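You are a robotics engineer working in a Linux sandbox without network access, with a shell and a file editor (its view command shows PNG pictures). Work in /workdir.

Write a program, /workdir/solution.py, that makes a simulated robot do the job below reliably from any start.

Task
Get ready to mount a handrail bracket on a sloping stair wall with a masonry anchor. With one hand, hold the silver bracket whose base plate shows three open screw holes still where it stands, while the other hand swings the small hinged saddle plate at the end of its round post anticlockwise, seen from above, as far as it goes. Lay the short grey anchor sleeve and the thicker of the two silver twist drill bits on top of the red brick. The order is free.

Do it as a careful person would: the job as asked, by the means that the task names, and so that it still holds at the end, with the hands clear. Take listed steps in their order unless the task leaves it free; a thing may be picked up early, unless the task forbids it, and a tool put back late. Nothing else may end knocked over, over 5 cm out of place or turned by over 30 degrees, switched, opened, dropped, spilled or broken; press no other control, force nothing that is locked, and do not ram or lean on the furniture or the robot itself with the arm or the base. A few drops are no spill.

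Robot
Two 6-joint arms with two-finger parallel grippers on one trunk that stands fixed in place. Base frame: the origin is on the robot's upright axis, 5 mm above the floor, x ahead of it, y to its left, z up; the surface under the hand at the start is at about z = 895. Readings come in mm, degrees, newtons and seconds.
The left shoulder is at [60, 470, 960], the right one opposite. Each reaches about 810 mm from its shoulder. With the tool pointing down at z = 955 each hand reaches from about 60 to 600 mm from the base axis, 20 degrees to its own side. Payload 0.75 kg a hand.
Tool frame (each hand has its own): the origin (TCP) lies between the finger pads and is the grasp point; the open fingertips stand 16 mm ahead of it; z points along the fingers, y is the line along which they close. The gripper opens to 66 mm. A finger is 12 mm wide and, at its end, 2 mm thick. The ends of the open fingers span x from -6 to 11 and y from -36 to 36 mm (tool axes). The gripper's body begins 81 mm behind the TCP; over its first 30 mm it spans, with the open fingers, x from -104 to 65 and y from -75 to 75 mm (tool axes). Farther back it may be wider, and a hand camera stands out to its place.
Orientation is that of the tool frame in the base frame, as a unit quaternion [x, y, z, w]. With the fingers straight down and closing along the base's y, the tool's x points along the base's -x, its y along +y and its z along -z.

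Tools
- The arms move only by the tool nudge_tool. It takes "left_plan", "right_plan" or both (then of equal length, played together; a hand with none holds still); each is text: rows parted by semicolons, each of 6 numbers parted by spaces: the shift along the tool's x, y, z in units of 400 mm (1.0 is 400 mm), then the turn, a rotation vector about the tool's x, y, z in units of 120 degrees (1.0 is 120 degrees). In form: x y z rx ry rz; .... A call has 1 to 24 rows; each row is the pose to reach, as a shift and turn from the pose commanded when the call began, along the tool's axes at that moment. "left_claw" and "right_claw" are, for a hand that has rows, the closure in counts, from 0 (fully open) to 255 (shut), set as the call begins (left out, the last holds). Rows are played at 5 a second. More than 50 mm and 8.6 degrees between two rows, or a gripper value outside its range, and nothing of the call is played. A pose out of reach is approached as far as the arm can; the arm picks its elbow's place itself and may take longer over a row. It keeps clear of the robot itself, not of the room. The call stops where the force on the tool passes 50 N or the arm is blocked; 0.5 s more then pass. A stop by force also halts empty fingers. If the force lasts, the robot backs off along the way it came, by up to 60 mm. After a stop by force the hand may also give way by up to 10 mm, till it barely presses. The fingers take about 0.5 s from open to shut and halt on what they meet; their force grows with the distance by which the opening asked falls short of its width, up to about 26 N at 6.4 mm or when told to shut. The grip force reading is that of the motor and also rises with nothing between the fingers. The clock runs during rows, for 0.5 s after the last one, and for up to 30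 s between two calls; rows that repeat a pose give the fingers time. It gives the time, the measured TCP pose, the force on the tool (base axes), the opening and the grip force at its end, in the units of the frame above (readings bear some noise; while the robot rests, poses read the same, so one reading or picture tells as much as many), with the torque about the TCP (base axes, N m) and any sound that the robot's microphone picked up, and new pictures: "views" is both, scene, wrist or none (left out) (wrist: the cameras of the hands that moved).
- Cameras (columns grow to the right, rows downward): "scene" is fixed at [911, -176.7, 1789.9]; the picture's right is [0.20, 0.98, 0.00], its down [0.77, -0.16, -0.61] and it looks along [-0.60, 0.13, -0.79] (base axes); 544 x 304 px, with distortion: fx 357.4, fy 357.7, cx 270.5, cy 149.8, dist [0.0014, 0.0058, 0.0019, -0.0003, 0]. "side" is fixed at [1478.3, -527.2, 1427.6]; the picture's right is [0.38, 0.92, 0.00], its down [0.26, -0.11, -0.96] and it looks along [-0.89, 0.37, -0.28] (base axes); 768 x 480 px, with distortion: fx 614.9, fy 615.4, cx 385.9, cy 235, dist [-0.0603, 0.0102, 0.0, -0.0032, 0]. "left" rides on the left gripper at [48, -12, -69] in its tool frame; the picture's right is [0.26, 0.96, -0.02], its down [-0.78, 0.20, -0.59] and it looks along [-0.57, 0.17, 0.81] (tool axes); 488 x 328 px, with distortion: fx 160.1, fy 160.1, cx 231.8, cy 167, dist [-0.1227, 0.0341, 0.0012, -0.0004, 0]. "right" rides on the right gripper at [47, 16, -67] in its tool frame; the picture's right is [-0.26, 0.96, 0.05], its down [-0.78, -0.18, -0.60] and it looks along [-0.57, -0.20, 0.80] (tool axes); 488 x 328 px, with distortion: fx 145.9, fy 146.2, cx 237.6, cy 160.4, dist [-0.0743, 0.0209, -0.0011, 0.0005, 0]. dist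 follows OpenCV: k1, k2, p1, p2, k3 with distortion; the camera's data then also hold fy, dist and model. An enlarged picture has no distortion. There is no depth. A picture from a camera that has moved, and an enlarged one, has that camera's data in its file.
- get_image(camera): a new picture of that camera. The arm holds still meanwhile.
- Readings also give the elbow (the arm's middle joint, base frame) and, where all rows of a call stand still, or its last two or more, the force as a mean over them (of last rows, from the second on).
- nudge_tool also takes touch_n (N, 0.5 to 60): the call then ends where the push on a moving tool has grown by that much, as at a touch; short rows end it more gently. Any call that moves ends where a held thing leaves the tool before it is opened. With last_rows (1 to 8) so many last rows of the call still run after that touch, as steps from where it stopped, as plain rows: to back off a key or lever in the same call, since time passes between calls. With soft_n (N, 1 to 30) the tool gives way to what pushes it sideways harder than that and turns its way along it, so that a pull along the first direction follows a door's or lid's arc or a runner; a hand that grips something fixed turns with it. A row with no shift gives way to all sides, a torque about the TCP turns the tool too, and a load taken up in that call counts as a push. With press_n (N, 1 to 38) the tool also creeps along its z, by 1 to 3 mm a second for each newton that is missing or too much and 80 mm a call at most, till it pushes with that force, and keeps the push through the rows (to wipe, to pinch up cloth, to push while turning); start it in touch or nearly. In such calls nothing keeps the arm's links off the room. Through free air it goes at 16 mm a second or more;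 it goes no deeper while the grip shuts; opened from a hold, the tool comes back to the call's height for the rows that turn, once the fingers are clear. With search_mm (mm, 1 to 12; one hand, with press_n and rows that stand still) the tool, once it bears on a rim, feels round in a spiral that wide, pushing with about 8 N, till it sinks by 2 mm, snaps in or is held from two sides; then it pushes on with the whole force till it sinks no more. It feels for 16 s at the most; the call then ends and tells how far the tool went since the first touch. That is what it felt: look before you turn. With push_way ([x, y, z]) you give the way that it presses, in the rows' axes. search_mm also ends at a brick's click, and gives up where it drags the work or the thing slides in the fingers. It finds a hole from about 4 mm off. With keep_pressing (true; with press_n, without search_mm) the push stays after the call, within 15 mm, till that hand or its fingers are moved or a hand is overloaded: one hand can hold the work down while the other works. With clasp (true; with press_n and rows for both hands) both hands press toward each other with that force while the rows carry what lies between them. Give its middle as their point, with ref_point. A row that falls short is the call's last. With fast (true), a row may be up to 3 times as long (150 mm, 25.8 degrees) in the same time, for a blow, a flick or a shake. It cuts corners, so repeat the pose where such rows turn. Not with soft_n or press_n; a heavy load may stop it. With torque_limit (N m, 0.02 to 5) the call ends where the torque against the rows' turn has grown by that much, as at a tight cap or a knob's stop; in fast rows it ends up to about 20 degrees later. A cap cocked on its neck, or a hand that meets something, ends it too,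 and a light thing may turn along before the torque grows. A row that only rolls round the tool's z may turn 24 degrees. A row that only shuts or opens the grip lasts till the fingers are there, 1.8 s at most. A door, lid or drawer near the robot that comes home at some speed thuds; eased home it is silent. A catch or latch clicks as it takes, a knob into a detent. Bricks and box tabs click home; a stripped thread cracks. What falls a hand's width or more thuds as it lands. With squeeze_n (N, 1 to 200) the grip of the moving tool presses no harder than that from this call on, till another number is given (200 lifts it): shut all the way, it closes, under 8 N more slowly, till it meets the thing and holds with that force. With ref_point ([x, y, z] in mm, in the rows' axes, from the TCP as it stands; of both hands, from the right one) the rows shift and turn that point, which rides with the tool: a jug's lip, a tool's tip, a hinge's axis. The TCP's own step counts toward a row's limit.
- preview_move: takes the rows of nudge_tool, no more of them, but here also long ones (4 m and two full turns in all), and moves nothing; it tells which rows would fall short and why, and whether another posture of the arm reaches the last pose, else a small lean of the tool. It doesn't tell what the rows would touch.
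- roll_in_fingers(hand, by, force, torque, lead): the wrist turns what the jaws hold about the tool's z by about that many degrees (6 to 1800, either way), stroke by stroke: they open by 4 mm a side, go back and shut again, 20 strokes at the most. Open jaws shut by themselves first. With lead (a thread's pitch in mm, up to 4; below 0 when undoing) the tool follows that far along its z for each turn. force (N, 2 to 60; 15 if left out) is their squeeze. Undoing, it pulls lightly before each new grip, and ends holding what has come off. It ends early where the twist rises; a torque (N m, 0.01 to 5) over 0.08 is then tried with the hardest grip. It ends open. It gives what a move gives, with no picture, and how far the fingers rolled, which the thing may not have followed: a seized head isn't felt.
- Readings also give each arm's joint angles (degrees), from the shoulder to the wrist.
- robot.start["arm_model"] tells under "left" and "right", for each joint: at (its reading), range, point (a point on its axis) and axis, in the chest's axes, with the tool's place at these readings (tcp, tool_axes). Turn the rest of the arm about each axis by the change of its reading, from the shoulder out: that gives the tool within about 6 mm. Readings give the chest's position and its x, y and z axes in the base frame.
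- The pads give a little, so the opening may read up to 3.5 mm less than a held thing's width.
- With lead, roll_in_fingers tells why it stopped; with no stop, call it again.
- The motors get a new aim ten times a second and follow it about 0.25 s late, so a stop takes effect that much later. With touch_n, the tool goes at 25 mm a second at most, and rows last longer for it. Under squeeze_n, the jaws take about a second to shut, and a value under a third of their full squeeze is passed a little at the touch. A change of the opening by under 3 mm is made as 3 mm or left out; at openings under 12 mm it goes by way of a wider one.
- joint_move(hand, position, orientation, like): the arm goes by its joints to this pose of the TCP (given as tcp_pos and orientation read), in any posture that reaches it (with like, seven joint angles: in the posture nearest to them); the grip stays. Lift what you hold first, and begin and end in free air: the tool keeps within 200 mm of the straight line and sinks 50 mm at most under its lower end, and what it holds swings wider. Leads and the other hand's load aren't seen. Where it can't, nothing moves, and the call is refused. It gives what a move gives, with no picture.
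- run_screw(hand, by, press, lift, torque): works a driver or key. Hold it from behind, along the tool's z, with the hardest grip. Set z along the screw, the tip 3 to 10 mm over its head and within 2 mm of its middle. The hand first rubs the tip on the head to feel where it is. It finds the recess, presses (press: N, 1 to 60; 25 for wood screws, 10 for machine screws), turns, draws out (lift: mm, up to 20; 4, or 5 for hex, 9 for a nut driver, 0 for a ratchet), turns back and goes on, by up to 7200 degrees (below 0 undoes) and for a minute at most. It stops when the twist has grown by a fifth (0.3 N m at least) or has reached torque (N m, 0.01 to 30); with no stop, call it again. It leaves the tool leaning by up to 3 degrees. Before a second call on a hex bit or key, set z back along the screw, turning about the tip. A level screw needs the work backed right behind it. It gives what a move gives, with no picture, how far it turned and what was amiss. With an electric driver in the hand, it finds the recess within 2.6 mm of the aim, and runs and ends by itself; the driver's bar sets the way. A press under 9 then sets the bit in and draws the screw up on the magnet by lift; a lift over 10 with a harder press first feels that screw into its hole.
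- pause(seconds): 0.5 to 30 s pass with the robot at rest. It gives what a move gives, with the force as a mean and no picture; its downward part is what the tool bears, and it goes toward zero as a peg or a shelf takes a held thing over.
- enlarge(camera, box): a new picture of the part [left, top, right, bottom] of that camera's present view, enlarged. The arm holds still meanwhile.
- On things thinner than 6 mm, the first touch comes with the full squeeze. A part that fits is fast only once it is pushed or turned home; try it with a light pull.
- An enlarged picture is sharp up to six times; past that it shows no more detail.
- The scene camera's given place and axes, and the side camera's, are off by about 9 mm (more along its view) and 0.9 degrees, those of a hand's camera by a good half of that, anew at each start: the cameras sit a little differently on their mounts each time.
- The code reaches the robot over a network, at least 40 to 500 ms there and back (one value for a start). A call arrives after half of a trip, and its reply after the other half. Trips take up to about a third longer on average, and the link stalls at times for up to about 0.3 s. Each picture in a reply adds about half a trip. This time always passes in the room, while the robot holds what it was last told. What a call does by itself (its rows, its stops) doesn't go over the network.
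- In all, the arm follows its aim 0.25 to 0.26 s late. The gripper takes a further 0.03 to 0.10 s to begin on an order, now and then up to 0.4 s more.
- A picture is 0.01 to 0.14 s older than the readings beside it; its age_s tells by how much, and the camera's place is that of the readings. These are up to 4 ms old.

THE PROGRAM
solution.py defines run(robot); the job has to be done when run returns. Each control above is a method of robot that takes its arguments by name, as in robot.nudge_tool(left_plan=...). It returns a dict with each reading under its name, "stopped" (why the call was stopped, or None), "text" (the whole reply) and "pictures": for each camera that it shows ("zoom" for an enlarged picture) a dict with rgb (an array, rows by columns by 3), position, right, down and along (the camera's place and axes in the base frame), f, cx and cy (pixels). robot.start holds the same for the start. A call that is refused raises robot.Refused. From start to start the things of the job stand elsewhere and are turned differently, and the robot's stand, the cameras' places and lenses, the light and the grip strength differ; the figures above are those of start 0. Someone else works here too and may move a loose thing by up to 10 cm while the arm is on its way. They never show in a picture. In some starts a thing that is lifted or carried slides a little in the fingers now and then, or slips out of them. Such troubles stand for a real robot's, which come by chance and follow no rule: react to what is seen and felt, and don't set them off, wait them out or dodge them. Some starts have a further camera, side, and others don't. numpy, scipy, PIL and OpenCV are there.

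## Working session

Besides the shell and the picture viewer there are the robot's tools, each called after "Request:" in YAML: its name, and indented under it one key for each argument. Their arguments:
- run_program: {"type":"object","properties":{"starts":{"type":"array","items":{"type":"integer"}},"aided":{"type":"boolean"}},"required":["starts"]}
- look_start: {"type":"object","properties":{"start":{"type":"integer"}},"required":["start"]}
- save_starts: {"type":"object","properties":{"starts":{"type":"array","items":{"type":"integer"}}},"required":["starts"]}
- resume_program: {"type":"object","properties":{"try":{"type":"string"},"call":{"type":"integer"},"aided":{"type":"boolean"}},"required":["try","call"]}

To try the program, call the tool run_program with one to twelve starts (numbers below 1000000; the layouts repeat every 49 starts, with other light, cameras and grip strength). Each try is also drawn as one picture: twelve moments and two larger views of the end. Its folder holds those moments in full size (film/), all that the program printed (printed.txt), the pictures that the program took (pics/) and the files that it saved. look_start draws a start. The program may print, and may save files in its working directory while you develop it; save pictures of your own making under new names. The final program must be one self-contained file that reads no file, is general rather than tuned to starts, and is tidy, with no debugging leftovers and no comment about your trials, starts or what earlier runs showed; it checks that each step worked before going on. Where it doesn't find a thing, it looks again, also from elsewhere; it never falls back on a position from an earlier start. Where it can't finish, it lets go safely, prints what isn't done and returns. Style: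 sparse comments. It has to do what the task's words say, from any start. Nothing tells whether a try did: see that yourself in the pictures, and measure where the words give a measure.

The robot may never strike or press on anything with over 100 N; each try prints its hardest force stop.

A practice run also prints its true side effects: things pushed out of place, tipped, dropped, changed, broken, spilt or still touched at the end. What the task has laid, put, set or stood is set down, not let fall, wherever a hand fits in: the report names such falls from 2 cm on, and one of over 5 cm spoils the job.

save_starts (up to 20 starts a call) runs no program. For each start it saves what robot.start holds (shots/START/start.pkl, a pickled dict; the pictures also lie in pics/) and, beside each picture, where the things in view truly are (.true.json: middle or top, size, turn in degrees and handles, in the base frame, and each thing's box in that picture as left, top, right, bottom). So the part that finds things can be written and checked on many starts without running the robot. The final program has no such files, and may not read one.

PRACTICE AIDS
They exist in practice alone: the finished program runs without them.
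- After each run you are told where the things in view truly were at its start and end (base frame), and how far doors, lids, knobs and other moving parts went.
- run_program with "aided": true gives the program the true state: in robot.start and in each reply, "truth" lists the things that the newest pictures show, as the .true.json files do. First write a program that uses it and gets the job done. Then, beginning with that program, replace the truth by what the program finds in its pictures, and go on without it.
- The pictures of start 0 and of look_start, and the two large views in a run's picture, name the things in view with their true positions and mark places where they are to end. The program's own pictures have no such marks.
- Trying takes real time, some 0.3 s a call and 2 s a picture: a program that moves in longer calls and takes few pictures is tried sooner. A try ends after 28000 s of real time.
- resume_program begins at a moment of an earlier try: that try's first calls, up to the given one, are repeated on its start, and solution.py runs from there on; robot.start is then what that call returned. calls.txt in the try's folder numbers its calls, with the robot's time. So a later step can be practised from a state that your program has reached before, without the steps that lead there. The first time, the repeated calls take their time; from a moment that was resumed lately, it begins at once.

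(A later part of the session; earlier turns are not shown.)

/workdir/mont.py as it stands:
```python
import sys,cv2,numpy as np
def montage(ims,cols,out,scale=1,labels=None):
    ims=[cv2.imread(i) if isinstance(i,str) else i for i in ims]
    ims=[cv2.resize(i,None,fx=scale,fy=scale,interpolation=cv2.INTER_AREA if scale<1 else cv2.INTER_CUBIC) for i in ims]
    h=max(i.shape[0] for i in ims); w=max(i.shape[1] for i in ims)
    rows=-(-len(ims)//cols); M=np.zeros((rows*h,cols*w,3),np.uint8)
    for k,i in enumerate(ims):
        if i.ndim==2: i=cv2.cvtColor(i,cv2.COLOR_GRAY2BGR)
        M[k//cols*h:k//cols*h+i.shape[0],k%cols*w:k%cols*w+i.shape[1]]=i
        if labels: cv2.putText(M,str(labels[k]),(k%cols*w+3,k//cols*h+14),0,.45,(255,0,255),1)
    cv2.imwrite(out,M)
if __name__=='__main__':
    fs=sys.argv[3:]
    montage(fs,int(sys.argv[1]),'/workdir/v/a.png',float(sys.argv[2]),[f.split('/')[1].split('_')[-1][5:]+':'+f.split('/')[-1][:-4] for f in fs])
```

```bash
cd /workdir && cat p3_arm.py p4_plan.py
```

```text
# The robot

class Linkage:
    """Waist, shoulder, elbow and a spherical wrist, for either arm in the right arm's signs."""
    used = [0, 1, 3, 4, 5, 6]
    straightest = 34

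    def __init__(self, start, side):
        model = start['arm_model'][side]
        mirror = np.sign(model['axis'][0][2])
        self.signs = np.array([mirror, 1, 1, mirror, 1, mirror])
        self.low, self.high = np.sort(np.array(model['range'])[self.used] * self.signs[:, None], axis=1).T
        self.low[2] = self.straightest
        at = np.array(model['at'])[self.used] * self.signs
        shoulder, elbow, wrist = (np.array(model['point'][i]) for i in (1, 3, 5))
        self.shoulder = shoulder + start['chest position']
        self.upper, self.fore, self.hand = size(elbow - shoulder), size(wrist - elbow), size(model['tcp'] - wrist)
        self.crank = heading((about_z(-at[0]) @ (elbow - shoulder))[[2, 0]]) - at[1]

    def forward(self, q):
        waist = about_z(q[0])
        fore = waist @ about_y(q[1] + q[2])
        axes = fore @ about_z(q[3]) @ about_y(q[4]) @ about_z(q[5])
        elbow = self.shoulder + self.upper * (waist @ about_y(q[1] + self.crank))[:, 2]
        return Pose(elbow + self.fore * fore[:, 2] + self.hand * axes[:, 2], axes)

    def inverse(self, pose):
        wrist = pose(-self.hand * Z) - self.shoulder
        cosine = (wrist @ wrist - self.upper ** 2 - self.fore ** 2) / (2 * self.upper * self.fore)
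        if abs(cosine) >= 1:
            return None
        bend = np.arccos(cosine)
        upper = heading([wrist[2], size(wrist[:2])]) - heading([self.upper + self.fore * cosine, self.fore * np.sin(bend)])
        q = [heading(wrist), upper - self.crank, np.degrees(bend) + self.crank]
        m = (about_z(q[0]) @ about_y(q[1] + q[2])).T @ pose.axes
        q = np.array(q + [heading(m[:2, 2]), heading([m[2, 2], size(m[:2, 2])]), heading([-m[2, 0], m[2, 1]])])
        return q if ((q >= self.low) & (q <= self.high)).all() else None

    def strain(self, pose):
        """A cost that grows towards the joints' ends and the straight wrist; infinite out of reach."""
        q = self.inverse(pose)
        if q is None:
            return np.inf
        room = np.r_[np.minimum(q - self.low, self.high - q) - 5, q[4] - 15, (115 - abs(q[3])) / 2]
        return np.inf if room.min() < 0 else float((np.maximum(1 - room / 18, 0) ** 2).sum())

    def jacobian(self, q, point):
        here = self.forward(q)
        steps = [self.forward(q + d) for d in 0.01 * np.eye(6)]
        return np.column_stack([np.r_[s(point) - here(point), turn_of(s.axes @ here.axes.T)] for s in steps]) / 0.01


class Arm:
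    # How far a joint's aim must swing over before the joint follows a reversal.
    play = np.array([0.25, 1.5, 0.45, 0.15, 0.3, 0.15])

    def __init__(self, cell, side):
        self.cell, self.side = cell, side
        self.linkage = Linkage(cell.robot.start, side)
        picture = cell.robot.start['pictures'][side]
        self.camera = View(picture)
        self.mount = self.pose.inverse() @ Pose(self.camera.eye, self.camera.axes)
        self.lens_error, self.calibrated = np.zeros(3), False
        self.reset_aim()

    def reading(self, name):
        return self.cell.readings[f'{self.side}_{name}']

    @property
    def pose(self):
        return Pose(self.reading('tcp_pos'), Rotation.from_quat(self.reading('orientation')).as_matrix())

    @property
    def joints(self):
        return np.array(self.reading('joint angles'))[self.linkage.used] * self.linkage.signs

    @property
    def opening(self):
        return self.reading('gripper_width')

    def reset_aim(self):
        self.aim, self.way = self.joints, np.zeros(6)

    def rows(self, aims):
        origin = self.linkage.forward(self.aim).inverse()
        steps = [origin @ self.linkage.forward(q) for q in aims]
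        return ';'.join(' '.join(f'{v:.6f}' for v in np.r_[s.place / 400, turn_of(s.axes) / 120]) for s in steps)

    def send(self, aims, **options):
        for first in range(0, len(aims), 24):
            self.cell.play({self: aims[first:first + 24]}, **options)

    def turn_joints(self, changes):
        """Play a row for each change of the joints, taking up their play where they reverse."""
        aims = [self.aim]
        for change in changes:
            way = np.where(np.abs(change) > 0.05, np.sign(change), self.way)
            aims.append(aims[-1] + change + self.play * (way - self.way) / 2)
            self.way = way
        self.send(aims[1:])

    def path(self, start, goal, pace):
        """Joint angles along the fingertips' straight way between two poses, or None."""
        first, last = self.linkage.inverse(start), self.linkage.inverse(goal)
        if last is None:
            return None
        first = self.joints if first is None else first
        rows = int(max(size(goal(TIP) - start(TIP)) / pace, size((last - first)[3:]) / 5.5)) + 1
        path = [first]
        for share in np.arange(1, rows + 1) / rows:
            axes = self.linkage.forward(first + share * (last - first)).axes
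            q = self.linkage.inverse(Pose.putting(TIP, start(TIP) + share * (goal(TIP) - start(TIP)), axes))
            if q is None or np.abs(q - path[-1]).max() > 25:
                return None
            path.append(q)

    def go(self, goal, pace=25.0):
        path = self.path(self.pose, goal, pace)
        if path is None:
            raise Trouble(f'the {self.side} arm has no way to its goal')
        self.turn_joints(np.vstack([np.diff(path, axis=0), np.zeros(6)]))

    def swing_to(self, goal):
        """Go by the joints, which also works from a stretched or odd posture."""
        joints = self.linkage.inverse(goal)
        like = np.insert(joints * self.linkage.signs, 2, 0)
        reply = self.cell.robot.joint_move(hand=self.side, position=goal.place.tolist(), like=like.tolist(),
                                           orientation=Rotation.from_matrix(goal.axes).as_quat().tolist())
        self.cell.readings.update(reply)
        self.reset_aim()
        if reply['stopped']:
            raise Trouble(f"a move fell short: {reply['stopped']}")
        self.aim = joints

    def edge(self, shift, axes, point=TIP):
        """One small step of a point of the hand; the other joints spare the stiff shoulder a reversal."""
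        jacobian = self.linkage.jacobian(self.joints, point)
        twist = turn_of(axes @ self.pose.axes.T)
        weights = np.array([1, 1, 1, 0.6, 0.6, 0.6])
        wanted = np.r_[shift, twist * min(1, 3 / max(size(twist), 1e-6))] * weights
        for free in (np.ones(6), np.array([1, 0, 1, 1, 1, 1])):
            j = jacobian * weights[:, None] * free
            change = np.linalg.solve(j.T @ j + 0.03 * np.eye(6), j.T @ wanted)
            if change[1] * self.way[1] >= 0 or abs(change[1]) > 1.2:
                break
        self.turn_joints([change])

    def settle(self, goal, point=TIP, tolerance=1.2, rounds=5):
        for _ in range(rounds):
            miss = goal(point) - self.pose(point)
            twist = size(turn_of(goal.axes @ self.pose.axes.T))
            if size(miss) < tolerance and twist < 2 + tolerance / 3:
                return
            if size(miss) > 12 or twist > 4:
                self.go(goal, 12)
            else:
                self.edge(0.85 * miss, goal.axes, point)

    def grip(self, opening, rows=2, **options):
        claw = int(round(255 * (1 - opening / FULL_OPENING)))
        self.send([self.aim] * rows, **{f'{self.side}_claw': claw}, **options)

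    def clasp(self, width, force):
        self.grip(0, squeeze_n=force)
        if not width - 3.6 < self.opening < width + 3:
            raise Trouble(f'the {self.side} hand holds {self.opening:.0f} mm where {width:.0f} mm were meant')

    def release(self):
        if self.opening < FULL_OPENING - 12:
            self.grip(self.opening + 9 + max(self.opening - 9, 0))

    def touch_down(self, goal):
        """Lower the fingertips over their goal until they sink no more."""
        heights, aims = [np.inf] * 3, []
        while self.pose(TIP)[2] > goal(TIP)[2] - 18:
            heights.append(self.pose(TIP)[2])
            aims.append(self.aim)
            if heights[-4] - heights[-1] < 1.2:
                return self.send([aims[-4]])
            sinking = heights[-2] - heights[-1] > 1
            self.edge((goal(TIP) - self.pose(TIP)) * [0.6, 0.6, 0] * sinking - 2.5 * Z, goal.axes if sinking else self.pose.axes)
        raise Trouble('the hand met no surface')

    def ease_off(self):
        """Raise the fingertips until they just leave what they rest on."""
        height = self.pose(TIP)[2]
        for _ in range(8):
            if self.pose(TIP)[2] > height + 1.2:
                return
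            self.edge(1.5 * Z, self.pose.axes)

    def view(self, points, detail, blockers):
        whole, lens = copy(self.camera), self.pose @ self.mount
        shift = self.pose.axes @ self.lens_error
        whole.eye, whole.axes = lens.place + shift, lens.axes
        picture = self.cell.enlarged(self.side, whole, points, detail)
        other = self.cell.other(self)
        hands = [(self.pose, fingers(round(self.opening)), 1), (other.pose, hand_solids(other.opening), 4)]
        return picture and View(picture, shift, hands + blockers, self.camera.cast)

    def calibrate(self):
        """Find the camera's true place on the hand from the open fingertips."""
        if self.calibrated:
            return
        tips = self.pose(FINGERTIPS.outline(None, 0)[0])
        view = self.view(np.vstack([around(tip, 14, 14) for tip in tips]), 0, [])
        view.blockers = []
        error = FINGERTIPS.lens_error(view, self.pose)
        if error is not None:
            self.lens_error, self.calibrated = error, True


class Cell:
    """The robot with its latest readings and its cameras."""

    def __init__(self, robot):
        self.robot = robot
        self.readings = dict(robot.start)
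        self.arms = [Arm(self, side) for side in ('left', 'right')]
        self.scene = View(robot.start['pictures']['scene'])
        self.scene_error = np.zeros(3)

    def other(self, arm):
        return self.arms[arm is self.arms[0]]

    def play(self, aims, **options):
        """Play each arm's joint aims as rows, together."""
        reply = self.robot.nudge_tool(**{f'{arm.side}_plan': arm.rows(rows) for arm, rows in aims.items()}, **options)
        self.readings.update(reply)
        for arm, rows in aims.items():
            arm.aim = rows[-1]
        if reply['stopped'] or 'out of reach' in reply['text']:
            for arm in aims:
                arm.reset_aim()
            raise Trouble(f"a move fell short: {reply['stopped'] or 'out of reach'}")

    def enlarged(self, name, whole, points, detail):
        """A picture of these points with about detail pixels a mm, joined from tiles; None if they are out of view."""
        pixels = whole.project(points)
        low, high = np.maximum(pixels.min(0), 0), np.minimum(pixels.max(0), whole.shape)
        if (high - low).min() < 8:
            return None
        zoom = min(detail / whole.scale(points.mean(0)), 6)
        counts = np.ceil((high - low) * zoom / whole.shape - 0.15).clip(1).astype(int)
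        step = (high - low) / counts
        tiles = []
        for index in np.array(list(np.ndindex(*counts))):
            box = np.r_[low + step * index - 3, low + step * (index + 1) + 3].clip(0, np.tile(whole.shape, 2))
            tiles.append(self.robot.enlarge(camera=name, box=[int(v) for v in box])['pictures']['zoom'])
        return stitched(tiles)

    def scene_view(self, points, detail, blockers):
        picture = self.enlarged('scene', self.scene, points - self.scene_error, detail)
        hands = [(arm.pose, hand_solids(arm.opening), 5) for arm in self.arms]
        return picture and View(picture, self.scene_error, hands + blockers, self.scene.cast)


def stitched(tiles):
    if len(tiles) == 1:
        return tiles[0]
    focal = tiles[0]['f']
    frames = [(np.array([[0, 0], t['rgb'].shape[1::-1]]) - [t['cx'], t['cy']]) * focal / t['f'] for t in tiles]
    low, high = np.vstack(frames).min(0), np.vstack(frames).max(0)
    width, height = (high - low).astype(int)
    rgb = np.full((height, width, 3), np.median(tiles[0]['rgb'], axis=(0, 1)), np.uint8)
    for tile, frame in zip(tiles, frames):
        place = np.column_stack([np.eye(2) * focal / tile['f'], frame[0] - low])
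        cv2.warpAffine(tile['rgb'], place, (width, height), rgb, borderMode=cv2.BORDER_TRANSPARENT)
    return dict(tiles[0], rgb=rgb, cx=-low[0], cy=-low[1])


def around(centre, radius, height=0.0):
    """Points on a level ring, and on its copies above and below."""
    ring = arc(centre, radius * X, radius * Y, np.arange(0, 360, 30))[0]
    return np.vstack([ring - height * Z, ring + height * Z])


# Plans: hand poses in the frame of the thing that they work on

POST_GRIP = np.array([3.0, 0, 5])


def attitude(course, lean, tilt=0.0):
    """Fingers down and camera ahead, leant forward, tilted sideways and set on a course."""
    return about_z(course) @ turn(tilt * X) @ about_y(-lean) @ DOWN


def backed(pose, distance, rise=0.0):
    return pose.moved(rise * Z - distance * pose.axes[:, 2])


def crowding(gap, least, ample):
    return np.inf if gap < least else 2 * max(0.0, (ample - gap) / (ample - least)) ** 2


def lowest(pose):
    return pose(skin_of(HAND_BODY))[:, 2].min()


def hindrance(pose, opening, obstacles):
    return 12 * sum(crowding(clearance(pose, hand_solids(opening), *obstacle), -10, 26) for obstacle in obstacles)


def cheapest(options, further):
    """The (cost, choice) option that is cheapest with its further cost added, which is slow to reckon."""
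    lead = np.inf, None
    for cost, choice in sorted(options, key=lambda option: option[0]):
        if cost >= lead[0]:
            break
        lead = min(lead, (cost + further(choice), choice), key=lambda option: option[0])
    return lead


def chosen(options, further, excuse):
    _, choice = cheapest(options, further)
    if choice is None:
        raise Hopeless(excuse)
    return choice


@dataclass
class Push:
    """One open finger's tip on the saddle: on its front (face 1) or back (-1), at the end that turns it anticlockwise."""
    face: int
    corner: np.ndarray
    axes: np.ndarray

    def pose(self, angle, depth=0.0):
        spot = [3.5 + self.face * (3 - depth), 9 * self.face, 3]
        return Pose.putting(self.corner, BRACKET.saddle(angle)(spot), self.axes)


def holds(arm, bracket, obstacles):
    for facing, lean, tilt in product((1, -1), range(15, 61, 15), range(-60, 61, 15)):
        spot = BRACKET.pivot * Z + (-5 if abs(tilt) <= 15 else 20) * X
        hold = Pose.putting(POST_GRIP, spot, attitude(90 - 90 * facing, facing * lean, tilt))
        pose = bracket @ hold
        cost = 3 * max(arm.linkage.strain(p) for p in (pose, backed(pose, 50, 35)))
        if cost < np.inf:
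            cost += (facing < 0) * 0.4 + (tilt / 60) ** 2 + ((lean - 25) / 50) ** 2 + crowding(lowest(hold), 15, 50)
            yield cost + hindrance(pose, FULL_OPENING, obstacles), hold


def pushes(arm, bracket, obstacles):
    ways = [(1, course, (course - 205) / 70) for course in range(145, 266, 15)]
    ways += [(-1, course, 0.7 + abs(course - 95) / 100) for course in range(50, 156, 15)]
    for (face, course, askew), lean, roll, side in product(ways, (35, 48, 60), (-30, 0, 30), (-1, 1)):
        push = Push(face, np.array([8.2, side * (FULL_OPENING + 1) / 2, 16]), attitude(course, lean) @ about_z(roll))
        end = push.pose(BRACKET.stop)
        pose = bracket @ end
        cost = 3 * max(arm.linkage.strain(p) for p in (pose, backed(pose, 50, 35)))
        if cost < np.inf:
            idle = fingers(FULL_OPENING)[side < 0]
            cost += askew ** 2 + (roll / 50) ** 2 + ((lean - 55) / 30) ** 2 + crowding(lowest(end), 15, 50)
            cost += crowding(clearance(end, [idle], Pose(), BRACKET.solids), 6, 15)
            yield cost + hindrance(pose, FULL_OPENING, obstacles), push


def plan_swing(arms, bracket, obstacles):
    """Holder, hold, pusher and push."""
    def between(choice):
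        _, hold, _, push = choice
        return crowding(clearance(hold, hand_solids(16), push.pose(BRACKET.stop), hand_solids(FULL_OPENING)), 15, 45)

    options = [(a + b, (holder, hold, pusher, push)) for holder, pusher in (arms, arms[::-1])
               for (a, hold), (b, push) in product(holds(holder, bracket, obstacles), pushes(pusher, bracket, obstacles))]
    return chosen(options, between, 'the bracket is not within reach of both hands')


@lru_cache(maxsize=None)
def pinch(course, lean, tilt):
    """The hand on a rod that lies along the course at the origin, its fingertips down on the surface."""
    axes = attitude(course, lean, tilt)
    return Pose.putting(TIP, 5 * abs(axes[2, 0]) * Z, axes)


def plan_laying(arm, rod, lean, brick, taken):
    """The cost of laying a rod on the brick, clear of the rods on it, and the hand's pose for that."""
    def hand_at(x, y, course, tilt):
        return pinch(course, lean, tilt).moved([x, y, BRICK.height])

    def further(choice):
        hand = brick @ hand_at(*choice)
        cost = 3 * arm.linkage.strain(hand.moved(20 * Z))
        if cost < np.inf:
            spot = brick @ Pose((*choice[:2], BRICK.height), about_z(choice[2]))
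            for other in taken:
                cost += crowding(clearance(spot, rod.solids, *other), 14, 38)
                cost += crowding(clearance(hand, fingers(18), *other), 5, 18)
        return cost

    options = []
    for x, y, course, tilt in product(range(-80, 81, 20), range(-33, 34, 11), range(0, 360, 20), range(-45, 46, 15)):
        ends = np.abs([x, y]) + rod.radius * np.abs(about_z(course)[:2, 0])
        overhang = max(0, *(ends - [92, 40]))
        options.append(((x / 45) ** 2 + (y / 20) ** 2 + (tilt / 24) ** 2 + (overhang / 12) ** 2, (x, y, course, tilt)))
    cost, choice = cheapest(options, further)
    return cost, choice and hand_at(*choice)


def plan_pick(arms, rod, place, brick, obstacles, taken):
    """Arm, lean and pinch; the lean has to suit the laying too, since the rod must come down level."""
    @lru_cache(maxsize=None)
    def laying(arm, lean):
        return plan_laying(arm, rod, lean, brick, taken)[0]

    def further(choice):
        arm, lean, hand = choice
        return hindrance(place @ hand, rod.width + 8, obstacles) + laying(arm, lean)

    options = []
    for arm, course, lean, tilt in product(arms, (0, 180), range(-32, 33, 8), range(-30, 31, 10)):
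        hand = pinch(course, lean, tilt)
        cost = 3 * max(arm.linkage.strain((place @ hand).moved(rise * Z)) for rise in (0, 90))
        options.append((cost + (lean / 26) ** 2 + (tilt / 14) ** 2 + crowding(lowest(hand), 14, 30), (arm, lean, hand)))
    return chosen(options, further, f'no hand can take the {rod.name} to the brick')
```

```bash
cd /workdir && cat p5_job.py dev.py build.sh lg.py tl.py mv.py
```

```text
# The job

class Job:
    bench = [(x, y) for y in (0, 240, -240, 480, -480) for x in (400, 560)]

    def __init__(self, robot):
        self.cell = Cell(robot)
        self.troubles = (Trouble, robot.Refused)
        self.table = 895.0
        self.known = {}
        self.swung = False

    # Looking

    def obstacles(self, but):
        return [(seen.pose, shape.solids) for shape, seen in self.known.items() if shape.bulky and shape is not but]

    def scan(self, camera, shape, centre, reach, height):
        """The thing within reach of a place, however it is turned, or None."""
        blockers = [(pose, solids, 3) for pose, solids in self.obstacles(shape)] if camera == self.cell.scene_view and shape.bulky else []
        view = camera(around(centre + shape.middle, reach + shape.radius, shape.middle[2]), shape.detail, blockers)
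        seen = view and shape.find(view, Sighting(Pose(centre)), reach, 180, height)
        if not seen or seen.score < shape.least_score:
            return None
        return replace(seen, pose=seen.pose.level())

    def look_out(self, shape, centre):
        """Search a part of the bench with the nearer hand's camera, from high above it."""
        arm = min(self.cell.arms, key=lambda one: size(one.linkage.shoulder - centre))
        self.park(self.cell.other(arm))
        for lean in range(0, -50, -6):
            axes = attitude(heading(arm.linkage.shoulder - centre), lean)
            gaze = axes @ about_y(-16) @ Z
            pose = Pose.putting(LENS, centre + gaze * 350 / gaze[2], axes)
            if arm.linkage.strain(pose) < 1:
                self.travel(arm, pose)
                arm.calibrate()
                return self.scan(arm.view, shape, centre, 160, 10)
        return None

    def survey(self, shape, first=None):
        """Find a thing on the bench: a bulky one with the scene camera, else from one lookout after another."""
        spots = [np.array([x, y, self.table]) for x, y in self.bench]
        if first is not None:
            spots = [np.r_[first[:2], self.table]] + sorted(spots, key=lambda spot: size(spot - first))
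        overviews = (self.scan(self.cell.scene_view, shape, np.array([500, y, self.table]), 270, 1) for y in (50, -450, 550))
        lookouts = (self.look_out(shape, spot) for spot in spots)
        for seen in chain(overviews, lookouts) if shape.bulky else lookouts:
            if seen:
                self.known[shape] = seen
                return seen
        raise Hopeless(f'the {shape.name} is nowhere in sight')

    def sight(self, arm, shape, guess, reach):
        """The thing as this hand's camera sees it, within reach of the guess."""
        view = arm.view(around(guess.pose(shape.middle), shape.radius + reach + 10, shape.middle[2] + 5), shape.detail, [])
        seen = view and shape.find(view, guess, reach, 4 + reach / 3, min(3 + reach / 5, 10))
        if not seen or seen.score < shape.least_score:
            raise Trouble(f'the {arm.side} hand does not see the {shape.name} where it was')
        return seen

    def align_scene(self, bracket):
        """Make the scene camera and the table's height agree with what a hand has seen from close by."""
        seen = self.scan(self.cell.scene_view, BRACKET, bracket.pose.place, 70, 1)
        if seen:
            self.cell.scene_error += bracket.pose.place - seen.pose.place
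        self.table = bracket.pose.place[2]
        self.known[BRACKET] = bracket

    # Moving

    def travel(self, arm, goal, height=210):
        """Go over the clutter to a pose above the work."""
        for level in (height, 170, 130, 0):
            way = [pose.moved(max(self.table + min(level, height) - pose(TIP)[2], 0) * Z) for pose in (arm.pose, goal)] + [goal]
            if all(arm.path(a, b, 25) is not None for a, b in zip([arm.pose] + way, way)):
                for pose in way:
                    arm.settle(pose, tolerance=10, rounds=2)
                return
        raise Trouble(f'the {arm.side} arm finds no way to its goal')

    def park(self, arm):
        way = np.array([190, -0.3 * arm.linkage.shoulder[1], 0])
        place = (arm.linkage.shoulder + way) * [1, 1, 0] + (self.table + 300) * Z
        goal = Pose.putting(TIP, place, attitude(heading(-way), 0))
        if size(arm.pose(TIP) - place) > 40:
            try:
                self.travel(arm, goal)
            except self.troubles:
                arm.swing_to(goal)

    def clear_away(self):
        """Back off from the work and park; a hand that holds something lets go last."""
        for arm in sorted(self.cell.arms, key=lambda one: -one.opening):
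            with suppress(*self.troubles):
                if arm.pose(TIP)[2] < self.table + 100:
                    arm.release()
                    arm.settle(backed(arm.pose, 35, 5), tolerance=10, rounds=2)
            with suppress(*self.troubles):
                self.park(arm)
                if arm.opening < FULL_OPENING - 1:
                    arm.grip(FULL_OPENING)

    def close_in(self, arm, shape, seen, hand, stages):
        """Approach a pose on a thing, looking again at each stage."""
        for back, rise, reach in stages:
            arm.settle(backed(seen.pose @ hand, back, rise), tolerance=1 + (back + rise) / 12)
            seen = self.sight(arm, shape, seen, reach)
        return seen

    # The saddle

    def swing_saddle(self):
        self.survey(BRICK)
        bracket = self.survey(BRACKET)
        holder, hold, pusher, push = plan_swing(self.cell.arms, bracket.pose, self.obstacles(BRACKET))
        self.travel(holder, backed(bracket.pose @ hold, 50, 45))
        holder.calibrate()
        seen = self.sight(holder, BRACKET, bracket, 55)
        seen = self.close_in(holder, BRACKET, seen, hold, [(50, 10, 15), (20, 0, 8), (0, 0, 6)])
        holder.settle(seen.pose @ hold, POST_GRIP, 0.8)
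        holder.clasp(16, 26)
        self.travel(pusher, backed(seen.pose.level() @ push.pose(seen.angle), 50, 35))
        pusher.calibrate()
        self.push_saddle(holder, pusher, push, self.sight(pusher, BRACKET, replace(seen, pose=seen.pose.level()), 35))
        self.swung = True
        self.clear_away()
        self.align_scene(Sighting(seen.pose.level(), BRACKET.stop))

    def push_saddle(self, holder, pusher, push, seen):
        seen = self.close_in(pusher, BRACKET, seen, push.pose(seen.angle, -10), [(20, 5, 12), (0, 0, 6)])
        pusher.settle(seen.pose @ push.pose(seen.angle, -4), push.corner)
        held = holder.pose
        slack = {arm: arm.aim for arm in (holder, pusher)}
        angles = []
        for _ in range(24):
            seen = self.sight(pusher, BRACKET, seen, 5)
            angles.append(seen.angle)
            saddle = seen.pose @ BRACKET.saddle(seen.angle)
            goal = seen.pose @ push.pose(seen.angle)
            miss = (goal(push.corner) - pusher.pose(push.corner)) @ saddle.axes
            print('  miss', np.round(miss, 1), np.round(held.place - holder.pose.place, 1))
            if len(angles) > 2 and min(angles[-3:]) > BRACKET.stop - 5:
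                break
            if miss[0] * push.face > 6:
                pusher.go(pusher.pose.moved(8 * push.face * saddle.axes[:, 1]), 4)
                raise Trouble('the finger slid off the saddle')
            pusher.edge(saddle.axes @ [-2.2 * push.face, 0.5 * miss[1], 0.5 * miss[2]], goal.axes, push.corner)
            drift = held(POST_GRIP) - holder.pose(POST_GRIP)
            if size(drift[:2]) > 0.5:
                holder.edge(drift * [1, 1, 0], holder.pose.axes, POST_GRIP)
        self.cell.play({arm: np.linspace(arm.aim, aim, 6)[1:] for arm, aim in slack.items()})
        pusher.settle(backed(seen.pose @ push.pose(angles[0], -6), 12), tolerance=4)
        if self.sight(pusher, BRACKET, seen, 8).angle < BRACKET.stop - 5:
            raise Trouble('the saddle is short of its stop')

    # The rods

    def is_laid(self, rod):
        brick = self.survey(BRICK).pose
        seen = self.scan(self.cell.scene_view, rod, brick(BRICK.height * Z), 100, 1)
        if seen and (np.abs(brick.local(seen.pose.place)[:2]) < [100, 45]).all():
            self.known[rod] = seen
            return True
        return False

    def lay(self, rod):
        brick = self.survey(BRICK)
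        place = self.survey(rod, brick.pose.place - 140 * X)
        taken = [(seen.pose, shape.solids) for shape, seen in self.known.items() if not shape.bulky and shape is not rod]
        arm, lean, hand = plan_pick(self.cell.arms, rod, place.pose, brick.pose, self.obstacles(rod), taken)
        self.park(self.cell.other(arm))
        self.travel(arm, backed(place.pose @ hand, 0, 95))
        seen = self.sight(arm, rod, place, 50)
        arm.grip(rod.width + 8, 1)
        seen = self.close_in(arm, rod, seen, hand, [(0, 50, 15), (0, 20, 7)])
        arm.settle(backed(seen.pose @ hand, 0, 12))
        arm.touch_down(seen.pose @ hand)
        print('down', np.round(seen.pose.local(arm.pose(TIP)) - hand(TIP), 1))
        arm.clasp(rod.width, 20)
        arm.go(backed(arm.pose, 0, 30), 8)
        _, hand = plan_laying(arm, rod, lean, brick.pose, taken)
        self.travel(arm, backed(brick.pose @ hand, 0, 45), BRICK.height + 45)
        seen = self.sight(arm, BRICK, brick, 110)
        arm.settle(backed(seen.pose @ hand, 0, 20), tolerance=3)
        arm.touch_down(seen.pose @ hand)
        print('down', np.round(seen.pose.local(arm.pose(TIP)) - hand(TIP), 1))
        arm.ease_off()
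        arm.release()
        self.known[rod] = Sighting(Pose((brick.pose @ hand)(TIP), (brick.pose @ hand).axes @ about_y(-lean)).level())

    def achieve(self, step, is_done):
        for _ in range(2):
            try:
                step()
                self.clear_away()
                if is_done():
                    return True
            except Hopeless as trouble:
                print(trouble)
                self.clear_away()
                return False
            except self.troubles as trouble:
                print(f'{trouble}; trying again')
                self.clear_away()
        return False


def run(robot):
    job = Job(robot)
    for arm in job.cell.arms:
        arm.calibrate()
    job.clear_away()
    print('saddle', job.achieve(job.swing_saddle, lambda: job.swung))
    for rod in (BIT, SLEEVE):
        print(rod.name, job.achieve(lambda: job.lay(rod), lambda: job.is_laid(rod) or True))


# ---- dev hooks
import pickle as _pk, time as _time
_T, _LOG, _PIC = {}, [], {}
_NAMES = {'bracket': 'bare handrail bracket', 'brick': 'brick', 'anchor sleeve': 'lead anchor', 'thick drill bit': 'thick masonry bit'}


def _true(name):
    t = _T.get(_NAMES.get(name))
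    if not t:
        return None
    if name == 'bracket':
        A = about_z(t['yaw'] + 90)
        s = _T['bracket saddle']
        return Sighting(Pose(np.array(s['pivot']) - A @ BRACKET.pivot, A), s['now'])
    if name == 'brick':
        return Sighting(Pose(t['centre'][:2] + [t['foot_top_z'][0]], about_z(t['yaw'])))
    return Sighting(Pose(np.array(t['centre']) - 4.3 * Z, about_z(t['yaw'] + 90)))


class _Spy:
    def __init__(self, robot):
        self._r, self.start, self.Refused, self.n = robot, robot.start, robot.Refused, 0
        _T.update({t['name']: t for t in robot.start.get('truth') or []})

    def __getattr__(self, name):
        def call(**kw):
            r = getattr(self._r, name)(**kw)
            self.n += 1
            _T.update({t['name']: t for t in r.get('truth') or []})
            _LOG.append(('call', self.n, name, kw, {k: v for k, v in r.items() if k not in ('pictures', 'text')},
                         [l for l in r['text'].split('\n') if 'reach' in l or 'sound' in l.lower() or 'stop' in l.lower()]))
            return r
        return call


_view_init, _find, _rfind, _run = View.__init__, Shape.find, Rod.find, run


def _init(self, picture, shift=0.0, blockers=(), cast=1):
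    _view_init(self, picture, shift, blockers, cast)
    self.source = (dict(picture, cast=cast), shift)


def _keep(view):
    picture, shift = view.source
    return (dict(picture, rgb=cv2.imencode('.png', picture['rgb'])[1]), shift,
            [(p.place, p.axes, [s.corners for s in ss], m) for p, ss, m in view.blockers])


def _plain(s):
    return s and (s.pose.place, s.pose.axes, s.angle, s.score)


def _logged_find(self, view, guess, *a, **k):
    t0 = _time.time()
    seen = (_find if self.bulky else _rfind)(self, view, guess, *a, **k)
    true = _true(self.name)
    _LOG.append(('find', _SPY.n, self.name, _keep(view), _plain(guess), a, k, _plain(seen), _plain(true)))
    ref = true or guess
    yaw = (heading(seen.pose.axes[:, 0]) - heading(ref.pose.axes[:, 0]) + self.symmetry / 2) % self.symmetry - self.symmetry / 2
    _say('%3d %-7s s%.2f d%s y%.0f a%.0f/%.0f %.1fs' % (_SPY.n, self.name[-7:], seen.score, np.round(seen.pose.place - ref.pose.place).astype(int), yaw, seen.angle, ref.angle, _time.time() - t0))
    return seen


_OUT = []
_print = print


def _say(*a):
    _OUT.append(' '.join(str(x) for x in a))


def print(*a):
    _say(*a)
    if _LOUD:
        _print(*a)


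def run(robot):
    global _SPY
    _SPY = _Spy(robot)
    View.__init__, Shape.find, Rod.find = _init, _logged_find, _logged_find
    _LOG.append(('start', {k: v for k, v in robot.start.items() if k != 'pictures'}))
    try:
        _run(_SPY)
    finally:
        _pk.dump(_LOG, open('log.pkl', 'wb'))
        open('dev.txt', 'w').write('\n'.join(_OUT) + '\n')
_LOUD = False
#!/bin/sh
cd /workdir
cat p1_geo.py p2_see.py p3_arm.py p4_plan.py p5_job.py > core.py
cat core.py "$@" > solution.py
python3 -c "import solution"
import pickle,sys,glob
from core import *
from mont import montage
SH={s.name:s for s in(BRACKET,BRICK,SLEEVE,BIT)}
_S={}
def solid(c):
    k=c.tobytes()
    if k not in _S: _S[k]=Solid(c)
    return _S[k]
def load(run): return pickle.load(open(glob.glob(f'/workdir/runs/{run}/log.pkl')[0],'rb'))
def view_of(k):
    p,shift,bl=k
    return View(dict(p,rgb=cv2.imdecode(p['rgb'],1)),shift,[(Pose(a,b),[solid(c) for c in cs],m) for a,b,cs,m in bl],p.get('cast',1))
def sg(p): return p and Sighting(Pose(p[0],p[1]),p[2],p[3])
def draw(view,shape,s,im=None,col=(0,255,0)):
    if im is None: im=np.ascontiguousarray(view.rgb[...,::-1]).astype(np.uint8)
    pts=s.pose(shape.shown_outline(view,s)[0]) if shape.bulky else shape.probes(view,s.pose,np.linspace(-1,1,12),[-1,1]).reshape(-1,3)
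    for u in view.project(pts): cv2.circle(im,tuple(int(round(v)) for v in u),1,col,-1)
    return im
def finds(L): return [e for e in L if e[0]=='find']
if __name__=='__main__':
    L=load(sys.argv[1]); want=[int(a) for a in sys.argv[4:]]; ims=[];lab=[]
    for e in finds(L):
        if e[1] in want or not want:
            ims.append(draw(view_of(e[3]),SH[e[2]],sg(e[7]))); lab.append('%d %.2f'%(e[1],e[7][3]))
    montage(ims,int(sys.argv[2]),'v/a.png',float(sys.argv[3]),lab)
import json,glob,pickle,numpy as np
def truth(s):
    d={}
    for f in glob.glob(f'/workdir/shots/{s}/pics/*.true.json'):
        for t in json.load(open(f))['things']: d[t['name']]=t
    return d
def start(s): return pickle.load(open(f'/workdir/shots/{s}/start.pkl','rb'))
from lg import *
def moves(L,name,lo=0):
    last=None; out=[]
    for e in L:
        if e[0]!='call': continue
        for t in e[4].get('truth') or []:
            c=[int(v) for v in t['centre']]
            if t['name']==name and c!=last:
                if e[1]>=lo: out.append('%d%s:%d,%d,%d'%(e[1],'c'*any('claw' in k for k in e[3]),*c))
                last=c
    return out
if __name__=='__main__':
  for run in sys.argv[1:]:
    L=load(run)
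    for n in('thick masonry bit','lead anchor'): print(run,n[-6:],' '.join(moves(L,n)[-6:]))
```

```bash
cd /workdir && for s in 24 18 32 2; do echo == $s; cat runs/009_start$s/dev.txt; done
```

```text
== 24
  5 brick   s0.98 d[-3 -3  1] y0 a0/0 0.4s
  9 bracket s0.74 d[-5 -5  2] y0 a-0/-0 26.5s
 13 bracket s0.79 d[-6 -4  0] y-0 a1/-0 0.7s
 15 bracket s0.77 d[-4 -3  1] y-0 a1/-0 0.4s
 17 bracket s0.79 d[-3 -2  2] y0 a-0/-0 0.2s
 23 bracket s0.80 d[-2 -1  2] y1 a1/-0 0.2s
 29 bracket s0.65 d[-1  6  1] y-3 a-0/0 0.3s
 32 bracket s0.71 d[-2  2  7] y-1 a-2/0 0.2s
 37 bracket s0.71 d[-3  1  7] y-2 a-1/0 0.2s
 43 bracket s0.67 d[-3  2  6] y-2 a-2/0 0.2s
  miss [ 3.4  0.4 -1.3] [0. 0. 0.]
 45 bracket s0.69 d[-2  3  9] y0 a-5/0 0.2s
  miss [ 3.6 -0.9  1.5] [0. 0. 0.]
 47 bracket s0.69 d[-3  2  7] y-1 a-3/0 0.2s
  miss [ 0.6  0.8 -1.4] [0.  0.1 0. ]
 49 bracket s0.66 d[-2  3  6] y-1 a-3/0 0.2s
  miss [-0.9  1.8  0. ] [0.  0.1 0. ]
 51 bracket s0.68 d[-3  4  5] y-0 a-5/0 0.2s
  miss [-3.5  1.4 -1.3] [-0.1  0.   0. ]
 53 bracket s0.69 d[-2  3  6] y-1 a-3/0 0.2s
  miss [-3.5  1.  -0.5] [-0.4 -0.2 -0.1]
 56 bracket s0.68 d[-3  3  6] y-1 a-3/0 0.2s
  miss [-3.2  0.8  0.2] [-0.9 -0.6 -0.3]
 59 bracket s0.66 d[-3  3  7] y-1 a-4/0 0.2s
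  miss [-2.9  0.6  0.6] [-1.  -0.6 -0.3]
 62 bracket s0.67 d[-2  4  6] y-1 a-3/0 0.2s
  miss [-3.4  0.6 -0.8] [-0.8 -0.4 -0.4]
 65 bracket s0.69 d[-4  4  6] y-1 a-3/0 0.2s
  miss [-3.7  0.7 -0.9] [-1.1 -0.5 -0.7]
 68 bracket s0.69 d[-3  3  6] y-1 a-3/1 0.2s
  miss [-3.8  1.  -0.6] [-0.7 -0.3 -0.5]
 71 bracket s0.67 d[-4  3  6] y0 a-1/4 0.2s
  miss [-3.7  1.2 -0.7] [-0.9 -0.2 -0.5]
 74 bracket s0.71 d[-5  4  6] y0 a10/15 0.2s
  miss [-5.1  1.1 -1.6] [-0.9 -0.2 -0.6]
 77 bracket s0.71 d[-6  4  5] y1 a14/20 0.2s
  miss [-5.7  2.2 -2.9] [-0.9 -0.1 -0.6]
 80 bracket s0.69 d[1 0 8] y-2 a23/25 0.2s
  miss [-3.5 -2.1  5.3] [-0.4 -0.2 -0.8]
 83 bracket s0.67 d[0 1 9] y-2 a25/27 0.2s
  miss [-3.9 -1.2  5.4] [-0.3 -0.1 -0.7]
 85 bracket s0.62 d[-5  3  7] y-2 a29/31 0.2s
  miss [-4.7  1.   0.3] [-0.4  0.  -0.7]
 88 bracket s0.71 d[-1  2  9] y-1 a31/35 0.2s
  miss [-4.6 -0.3  4.9] [-1.  -0.4 -0.8]
 91 bracket s0.63 d[ 0  3 10] y-2 a35/39 0.2s
  miss [-4.4 -0.1  5.1] [-2.  -1.1 -1.5]
 94 bracket s0.68 d[ 1  1 10] y-1 a36/39 0.2s
  miss [-4.1 -0.8  6.2] [-1.7 -1.2 -1.5]
 97 bracket s0.67 d[1 1 7] y-2 a37/40 0.2s
  miss [-4.6  0.1  5.1] [-2.3 -0.9 -1.8]
102 bracket s0.71 d[ 1  0 13] y-0 a37/40 0.2s
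113 bracket s0.72 d[-5 -5  2] y-0 a40/40 1.1s
saddle True
114 brick   s0.98 d[ 0 11  2] y0 a0/0 0.5s
124 ill bit s0.79 d[ -5 -14   3] y1 a0/0 0.6s
130 ill bit s0.85 d[-2 -3  0] y-0 a0/0 0.2s
134 ill bit s0.82 d[-1 -1 -2] y0 a0/0 0.1s
138 ill bit s0.72 d[-1  0 -2] y1 a0/0 0.1s
down [ 0.4 -0.5  6.4]
151 brick   s0.80 d[ 0 -7 -2] y0 a0/0 0.8s
down [-0.3 -0.8  7.4]
174 brick   s0.98 d[ 0 11  2] y-0 a0/0 0.5s
180 ill bit s0.80 d[0 9 2] y-0 a0/0 0.3s
thick drill bit True
181 brick   s0.98 d[ 0 11  2] y-0 a0/0 0.5s
188  sleeve s0.80 d[ -4 -13   2] y-4 a0/0 0.4s
191  sleeve s0.86 d[-2 -4  0] y2 a0/0 0.1s
194  sleeve s0.88 d[-1 -2 -2] y1 a0/0 0.0s
197  sleeve s0.85 d[ 0 -1 -2] y-2 a0/0 0.0s
down [0.7 1.9 3.1]
212 brick   s0.99 d[-1 -3  0] y-0 a0/0 0.8s
down [-0.8 -1.7  5.1]
235 brick   s0.98 d[ 1 12  2] y-0 a0/0 0.5s
239  sleeve s0.88 d[1 9 1] y-0 a0/0 0.2s
anchor sleeve True
== 18
  5 brick   s0.80 d[ -8 -13   5] y0 a0/0 1.0s
  9 bracket s0.70 d[ 0 -5  5] y-0 a-4/0 24.7s
 13 bracket s0.72 d[-1 -1 -3] y0 a0/0 0.7s
 15 bracket s0.73 d[-1 -1 -1] y1 a-2/0 0.2s
 18 bracket s0.75 d[-1 -1  0] y0 a0/0 0.2s
 21 bracket s0.72 d[-1 -1  0] y0 a2/0 0.1s
 28 bracket s0.68 d[ -3   2 -20] y-0 a3/-0 0.3s
 30 bracket s0.67 d[ -3   1 -10] y3 a-1/-0 0.2s
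 34 bracket s0.61 d[-3 -2 -9] y2 a2/-0 0.2s
 37 bracket s0.62 d[-3 -2 -8] y2 a2/-0 0.2s
  miss [-3.8  0.2  0.5] [0. 0. 0.]
 39 bracket s0.63 d[-3 -2 -7] y2 a2/0 0.1s
  miss [-1.8  0.2  1.7] [0. 0. 0.]
 42 bracket s0.62 d[-2 -3 -7] y1 a3/0 0.2s
  miss [-1.6  0.6  2.2] [-1.3 -0.4  0.1]
 45 bracket s0.61 d[-3 -3 -7] y1 a3/0 0.1s
  miss [-1.3  0.5  2.5] [-2.3 -1.2  0.1]
 48 bracket s0.63 d[-1 -3 -8] y1 a7/8 0.1s
  miss [-1.  -0.4  0.2] [-3.3 -2.   0.1]
 51 bracket s0.62 d[ 0 -2 -9] y1 a41/40 0.2s
  miss [-0.1 -1.1 -2. ] [ 0.  -0.4  0. ]
 54 bracket s0.60 d[-3 -3 -8] y3 a40/40 0.2s
  miss [ 4.9 -4.1 -1.9] [ 3.6  0.5 -0.2]
 57 bracket s0.62 d[-3 -4 -8] y3 a39/40 0.2s
  miss [ 4.7 -3.9 -0.5] [ 3.3  0.8 -0.2]
 61 bracket s0.55 d[-1 -5 -9] y1 a42/39 0.2s
 72 bracket s0.70 d[-4 -5 -1] y-0 a42/39 1.1s
saddle True
 73 brick   s0.92 d[-7  1 -1] y0 a0/0 0.6s
 83 ill bit s0.69 d[ 3 -3  0] y-0 a0/0 0.6s
 89 ill bit s0.75 d[-1 -1 -1] y-0 a0/0 0.2s
 93 ill bit s0.60 d[-1 -1 -3] y-0 a0/0 0.1s
 96 ill bit s0.63 d[-1 -1 -5] y1 a0/0 0.1s
down [ 0.   0.7 11.6]
107 brick   s0.79 d[ 0 -1 -2] y-0 a0/0 0.9s
down [-0.  -0.2  7.1]
128 brick   s0.94 d[-7  0  0] y1 a0/0 0.6s
134 ill bit s0.79 d[-4  5  0] y-0 a0/0 0.3s
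thick drill bit True
135 brick   s0.94 d[-7  0  0] y1 a0/0 0.6s
142  sleeve s0.00 d[ 4 -5 -4] y-2 a0/0 0.4s
150  sleeve s0.54 d[  5 -26  -4] y-2 a0/0 0.4s
157  sleeve s0.39 d[ 0 -1 -1] y1 a0/0 0.1s
the left hand does not see the anchor sleeve where it was; trying again
162 brick   s0.93 d[-7  0  0] y1 a0/0 0.6s
169  sleeve s0.00 d[ 5 -5 -5] y-3 a0/0 0.4s
177  sleeve s0.33 d[  3 -28  -1] y-2 a0/0 0.4s
184  sleeve s0.50 d[210  27  -1] y-83 a0/0 0.3s
no hand can take the anchor sleeve to the brick
anchor sleeve False
== 32
  5 brick   s0.97 d[ -9 -24  -9] y0 a0/0 0.5s
  9 bracket s0.72 d[-11 -28  -9] y-0 a0/0 24.7s
 13 bracket s0.69 d[-3 -3 -7] y3 a-0/0 0.7s
 15 bracket s0.74 d[-4 -4 -7] y1 a2/0 0.3s
 18 bracket s0.73 d[-5 -4 -7] y1 a1/0 0.2s
 20 bracket s0.75 d[-5 -4 -5] y1 a1/0 0.2s
 28 bracket s0.77 d[-9  3 -5] y1 a-1/0 0.3s
 30 bracket s0.73 d[-6  2 -4] y1 a1/0 0.2s
 32 bracket s0.70 d[-1  5 -9] y1 a0/0 0.1s
 36 bracket s0.70 d[-4  1 -3] y1 a1/0 0.2s
  miss [-1.9  1.6  8.4] [0. 0. 0.]
 38 bracket s0.69 d[-5  1 -2] y1 a1/0 0.2s
  miss [-1.3  0.6 10. ] [0. 0. 0.]
 41 bracket s0.79 d[-1  3 -6] y-0 a-0/0 0.1s
  miss [-1.1 -1.3 -1.6] [-0.8 -0.5  0.6]
 44 bracket s0.75 d[-2  3 -5] y0 a-3/0 0.2s
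  miss [-0.  -1.3 -0.4] [-3.2 -1.6  1.1]
 47 bracket s0.79 d[-1  4 -6] y1 a2/4 0.1s
  miss [-1.4 -1.2 -3.1] [-3.  -1.4  2. ]
 50 bracket s0.75 d[-2  0 -2] y2 a39/40 0.2s
  miss [ 0.7 -3.5  4. ] [2.4 1.3 2.4]
 53 bracket s0.75 d[-3 -1 -2] y2 a40/40 0.2s
  miss [ 0.5 -0.4  5.5] [1.5 0.7 2.7]
 55 bracket s0.74 d[-2  2 -6] y1 a40/40 0.1s
  miss [-0.2 -0.3 -2. ] [-0.3  0.   2.4]
 60 bracket s0.72 d[-4  1 -3] y2 a40/40 0.2s
 72 bracket s0.70 d[ -8 -28  -5] y-0 a39/40 1.0s
saddle True
 73 brick   s0.97 d[-5 -1 -6] y0 a0/0 0.6s
 86 ill bit s0.75 d[ -5 -11 -21] y0 a0/0 0.8s
 91 ill bit s0.64 d[  9   2 -21] y-1 a0/0 0.2s
 94 ill bit s0.57 d[  6  -3 -13] y1 a0/0 0.1s
 97 ill bit s0.08 d[ 13   4 -15] y-5 a0/0 0.1s
the right hand does not see the thick drill bit where it was; trying again
104 brick   s0.97 d[-5 -1 -6] y1 a0/0 0.5s
117 ill bit s0.74 d[ -4 -10 -21] y-0 a0/0 0.8s
122 ill bit s0.62 d[ 11   3 -23] y-1 a0/0 0.2s
125 ill bit s0.59 d[  8  -3 -18] y0 a0/0 0.1s
128 ill bit s0.36 d[ 17   0 -21] y3 a0/0 0.0s
the right hand does not see the thick drill bit where it was; trying again
thick drill bit False
135 brick   s0.97 d[-5 -1 -6] y0 a0/0 0.6s
142  sleeve s0.39 d[ 34 -19 -10] y74 a0/0 0.5s
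149  sleeve s0.52 d[ 34 -18 -13] y73 a0/0 0.4s
152  sleeve s0.56 d[ 32 -26   1] y73 a0/0 0.1s
155  sleeve s0.21 d[ 44 -11   4] y73 a0/0 0.0s
the right hand does not see the anchor sleeve where it was; trying again
162 brick   s0.97 d[-6 -1 -6] y0 a0/0 0.6s
169  sleeve s0.47 d[-19  35  -2] y-43 a0/0 0.4s
172  sleeve s0.01 d[-2 34 12] y-49 a0/0 0.1s
the right hand does not see the anchor sleeve where it was; trying again
anchor sleeve False
== 2
  5 brick   s0.97 d[ 5  2 -7] y-2 a0/0 0.4s
  9 bracket s0.78 d[11  6 -7] y-0 a2/-0 27.0s
 12 bracket s0.66 d[  4 -11   7] y0 a0/-0 0.7s
 14 bracket s0.72 d[ 4 -9  7] y0 a0/-0 0.2s
 16 bracket s0.69 d[ 4 -6  6] y1 a-1/-0 0.2s
 18 bracket s0.68 d[ 3 -5  6] y1 a1/-0 0.2s
 28 bracket s0.76 d[ 2  2 -4] y2 a-1/-0 0.3s
 30 bracket s0.69 d[ 1 -1  0] y1 a1/-0 0.2s
 33 bracket s0.64 d[ 2 -1  1] y2 a0/-0 0.2s
 37 bracket s0.64 d[ 3 -1  0] y1 a0/-0 0.2s
  miss [-5.   0.4  0.3] [0. 0. 0.]
 39 bracket s0.65 d[3 0 0] y1 a0/-0 0.2s
  miss [-3.9 -2.1  1.6] [0. 0. 0.]
 41 bracket s0.30 d[ 5  3 -1] y1 a1/-0 0.2s
the right hand does not see the bracket where it was; trying again
 51 brick   s0.97 d[ 5  2 -7] y-2 a0/0 0.5s
 55 bracket s0.77 d[12  6 -7] y-1 a2/-0 12.2s
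 58 bracket s0.69 d[  5 -11   6] y0 a-3/-0 0.7s
 60 bracket s0.73 d[ 4 -9  7] y-0 a1/-0 0.2s
 62 bracket s0.70 d[ 5 -6  6] y1 a-1/-0 0.1s
 64 bracket s0.32 d[ 4 -5  5] y0 a-0/-0 0.2s
the left hand does not see the bracket where it was; trying again
saddle False
 68 brick   s0.97 d[ 5  2 -7] y-2 a0/0 0.5s
 81 ill bit s0.69 d[  1 -24   1] y-2 a0/0 0.6s
 87 ill bit s0.71 d[-3 -9 -6] y-3 a0/0 0.2s
 91 ill bit s0.64 d[-2 -8 -5] y-0 a0/0 0.1s
 95 ill bit s0.60 d[-3 -7 -3] y-0 a0/0 0.1s
down [0.3 0.2 1.9]
111 brick   s0.74 d[ 3 36  0] y-3 a0/0 0.7s
down [1.2 2.3 7. ]
135 brick   s0.98 d[ 5  2 -8] y-2 a0/0 0.5s
139 ill bit s0.82 d[ 6  2 -7] y-0 a0/0 0.4s
thick drill bit True
140 brick   s0.98 d[ 5  2 -8] y-2 a0/0 0.5s
147  sleeve s0.33 d[  4 -22  -4] y-3 a0/0 0.4s
154  sleeve s0.23 d[228  -5  -4] y-24 a0/0 0.4s
161  sleeve s0.36 d[  3 -27  -5] y-1 a0/0 0.4s
169  sleeve s0.16 d[  54 -332  -15] y50 a0/0 0.4s
176  sleeve s0.32 d[  56 -328  -16] y49 a0/0 0.4s
184  sleeve s0.00 d[ 46 385  -4] y-56 a0/0 0.4s
191  sleeve s0.00 d[ 55 380 -12] y-70 a0/0 0.4s
199  sleeve s0.28 d[ 148 -555   -8] y20 a0/0 0.5s
206  sleeve s0.36 d[ -36 -616    1] y87 a0/0 0.5s
213  sleeve s0.05 d[  92 -607   -8] y-86 a0/0 0.5s
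220  sleeve s0.00 d[  64 -653  -12] y-40 a0/0 0.5s
the anchor sleeve is nowhere in sight
anchor sleeve False
```

```bash
cd /workdir && python3 lg.py 009_start18 3 0.7 142 150 157 169 177 184 && cp v/a.png v/b.png && python3 lg.py 009_start32 3 0.7 86 91 97 142 152 169 && cp v/a.png v/c.png && python3 lg.py 009_start2 2 0.8 147 161 41 64
```

```text
(no output)
```

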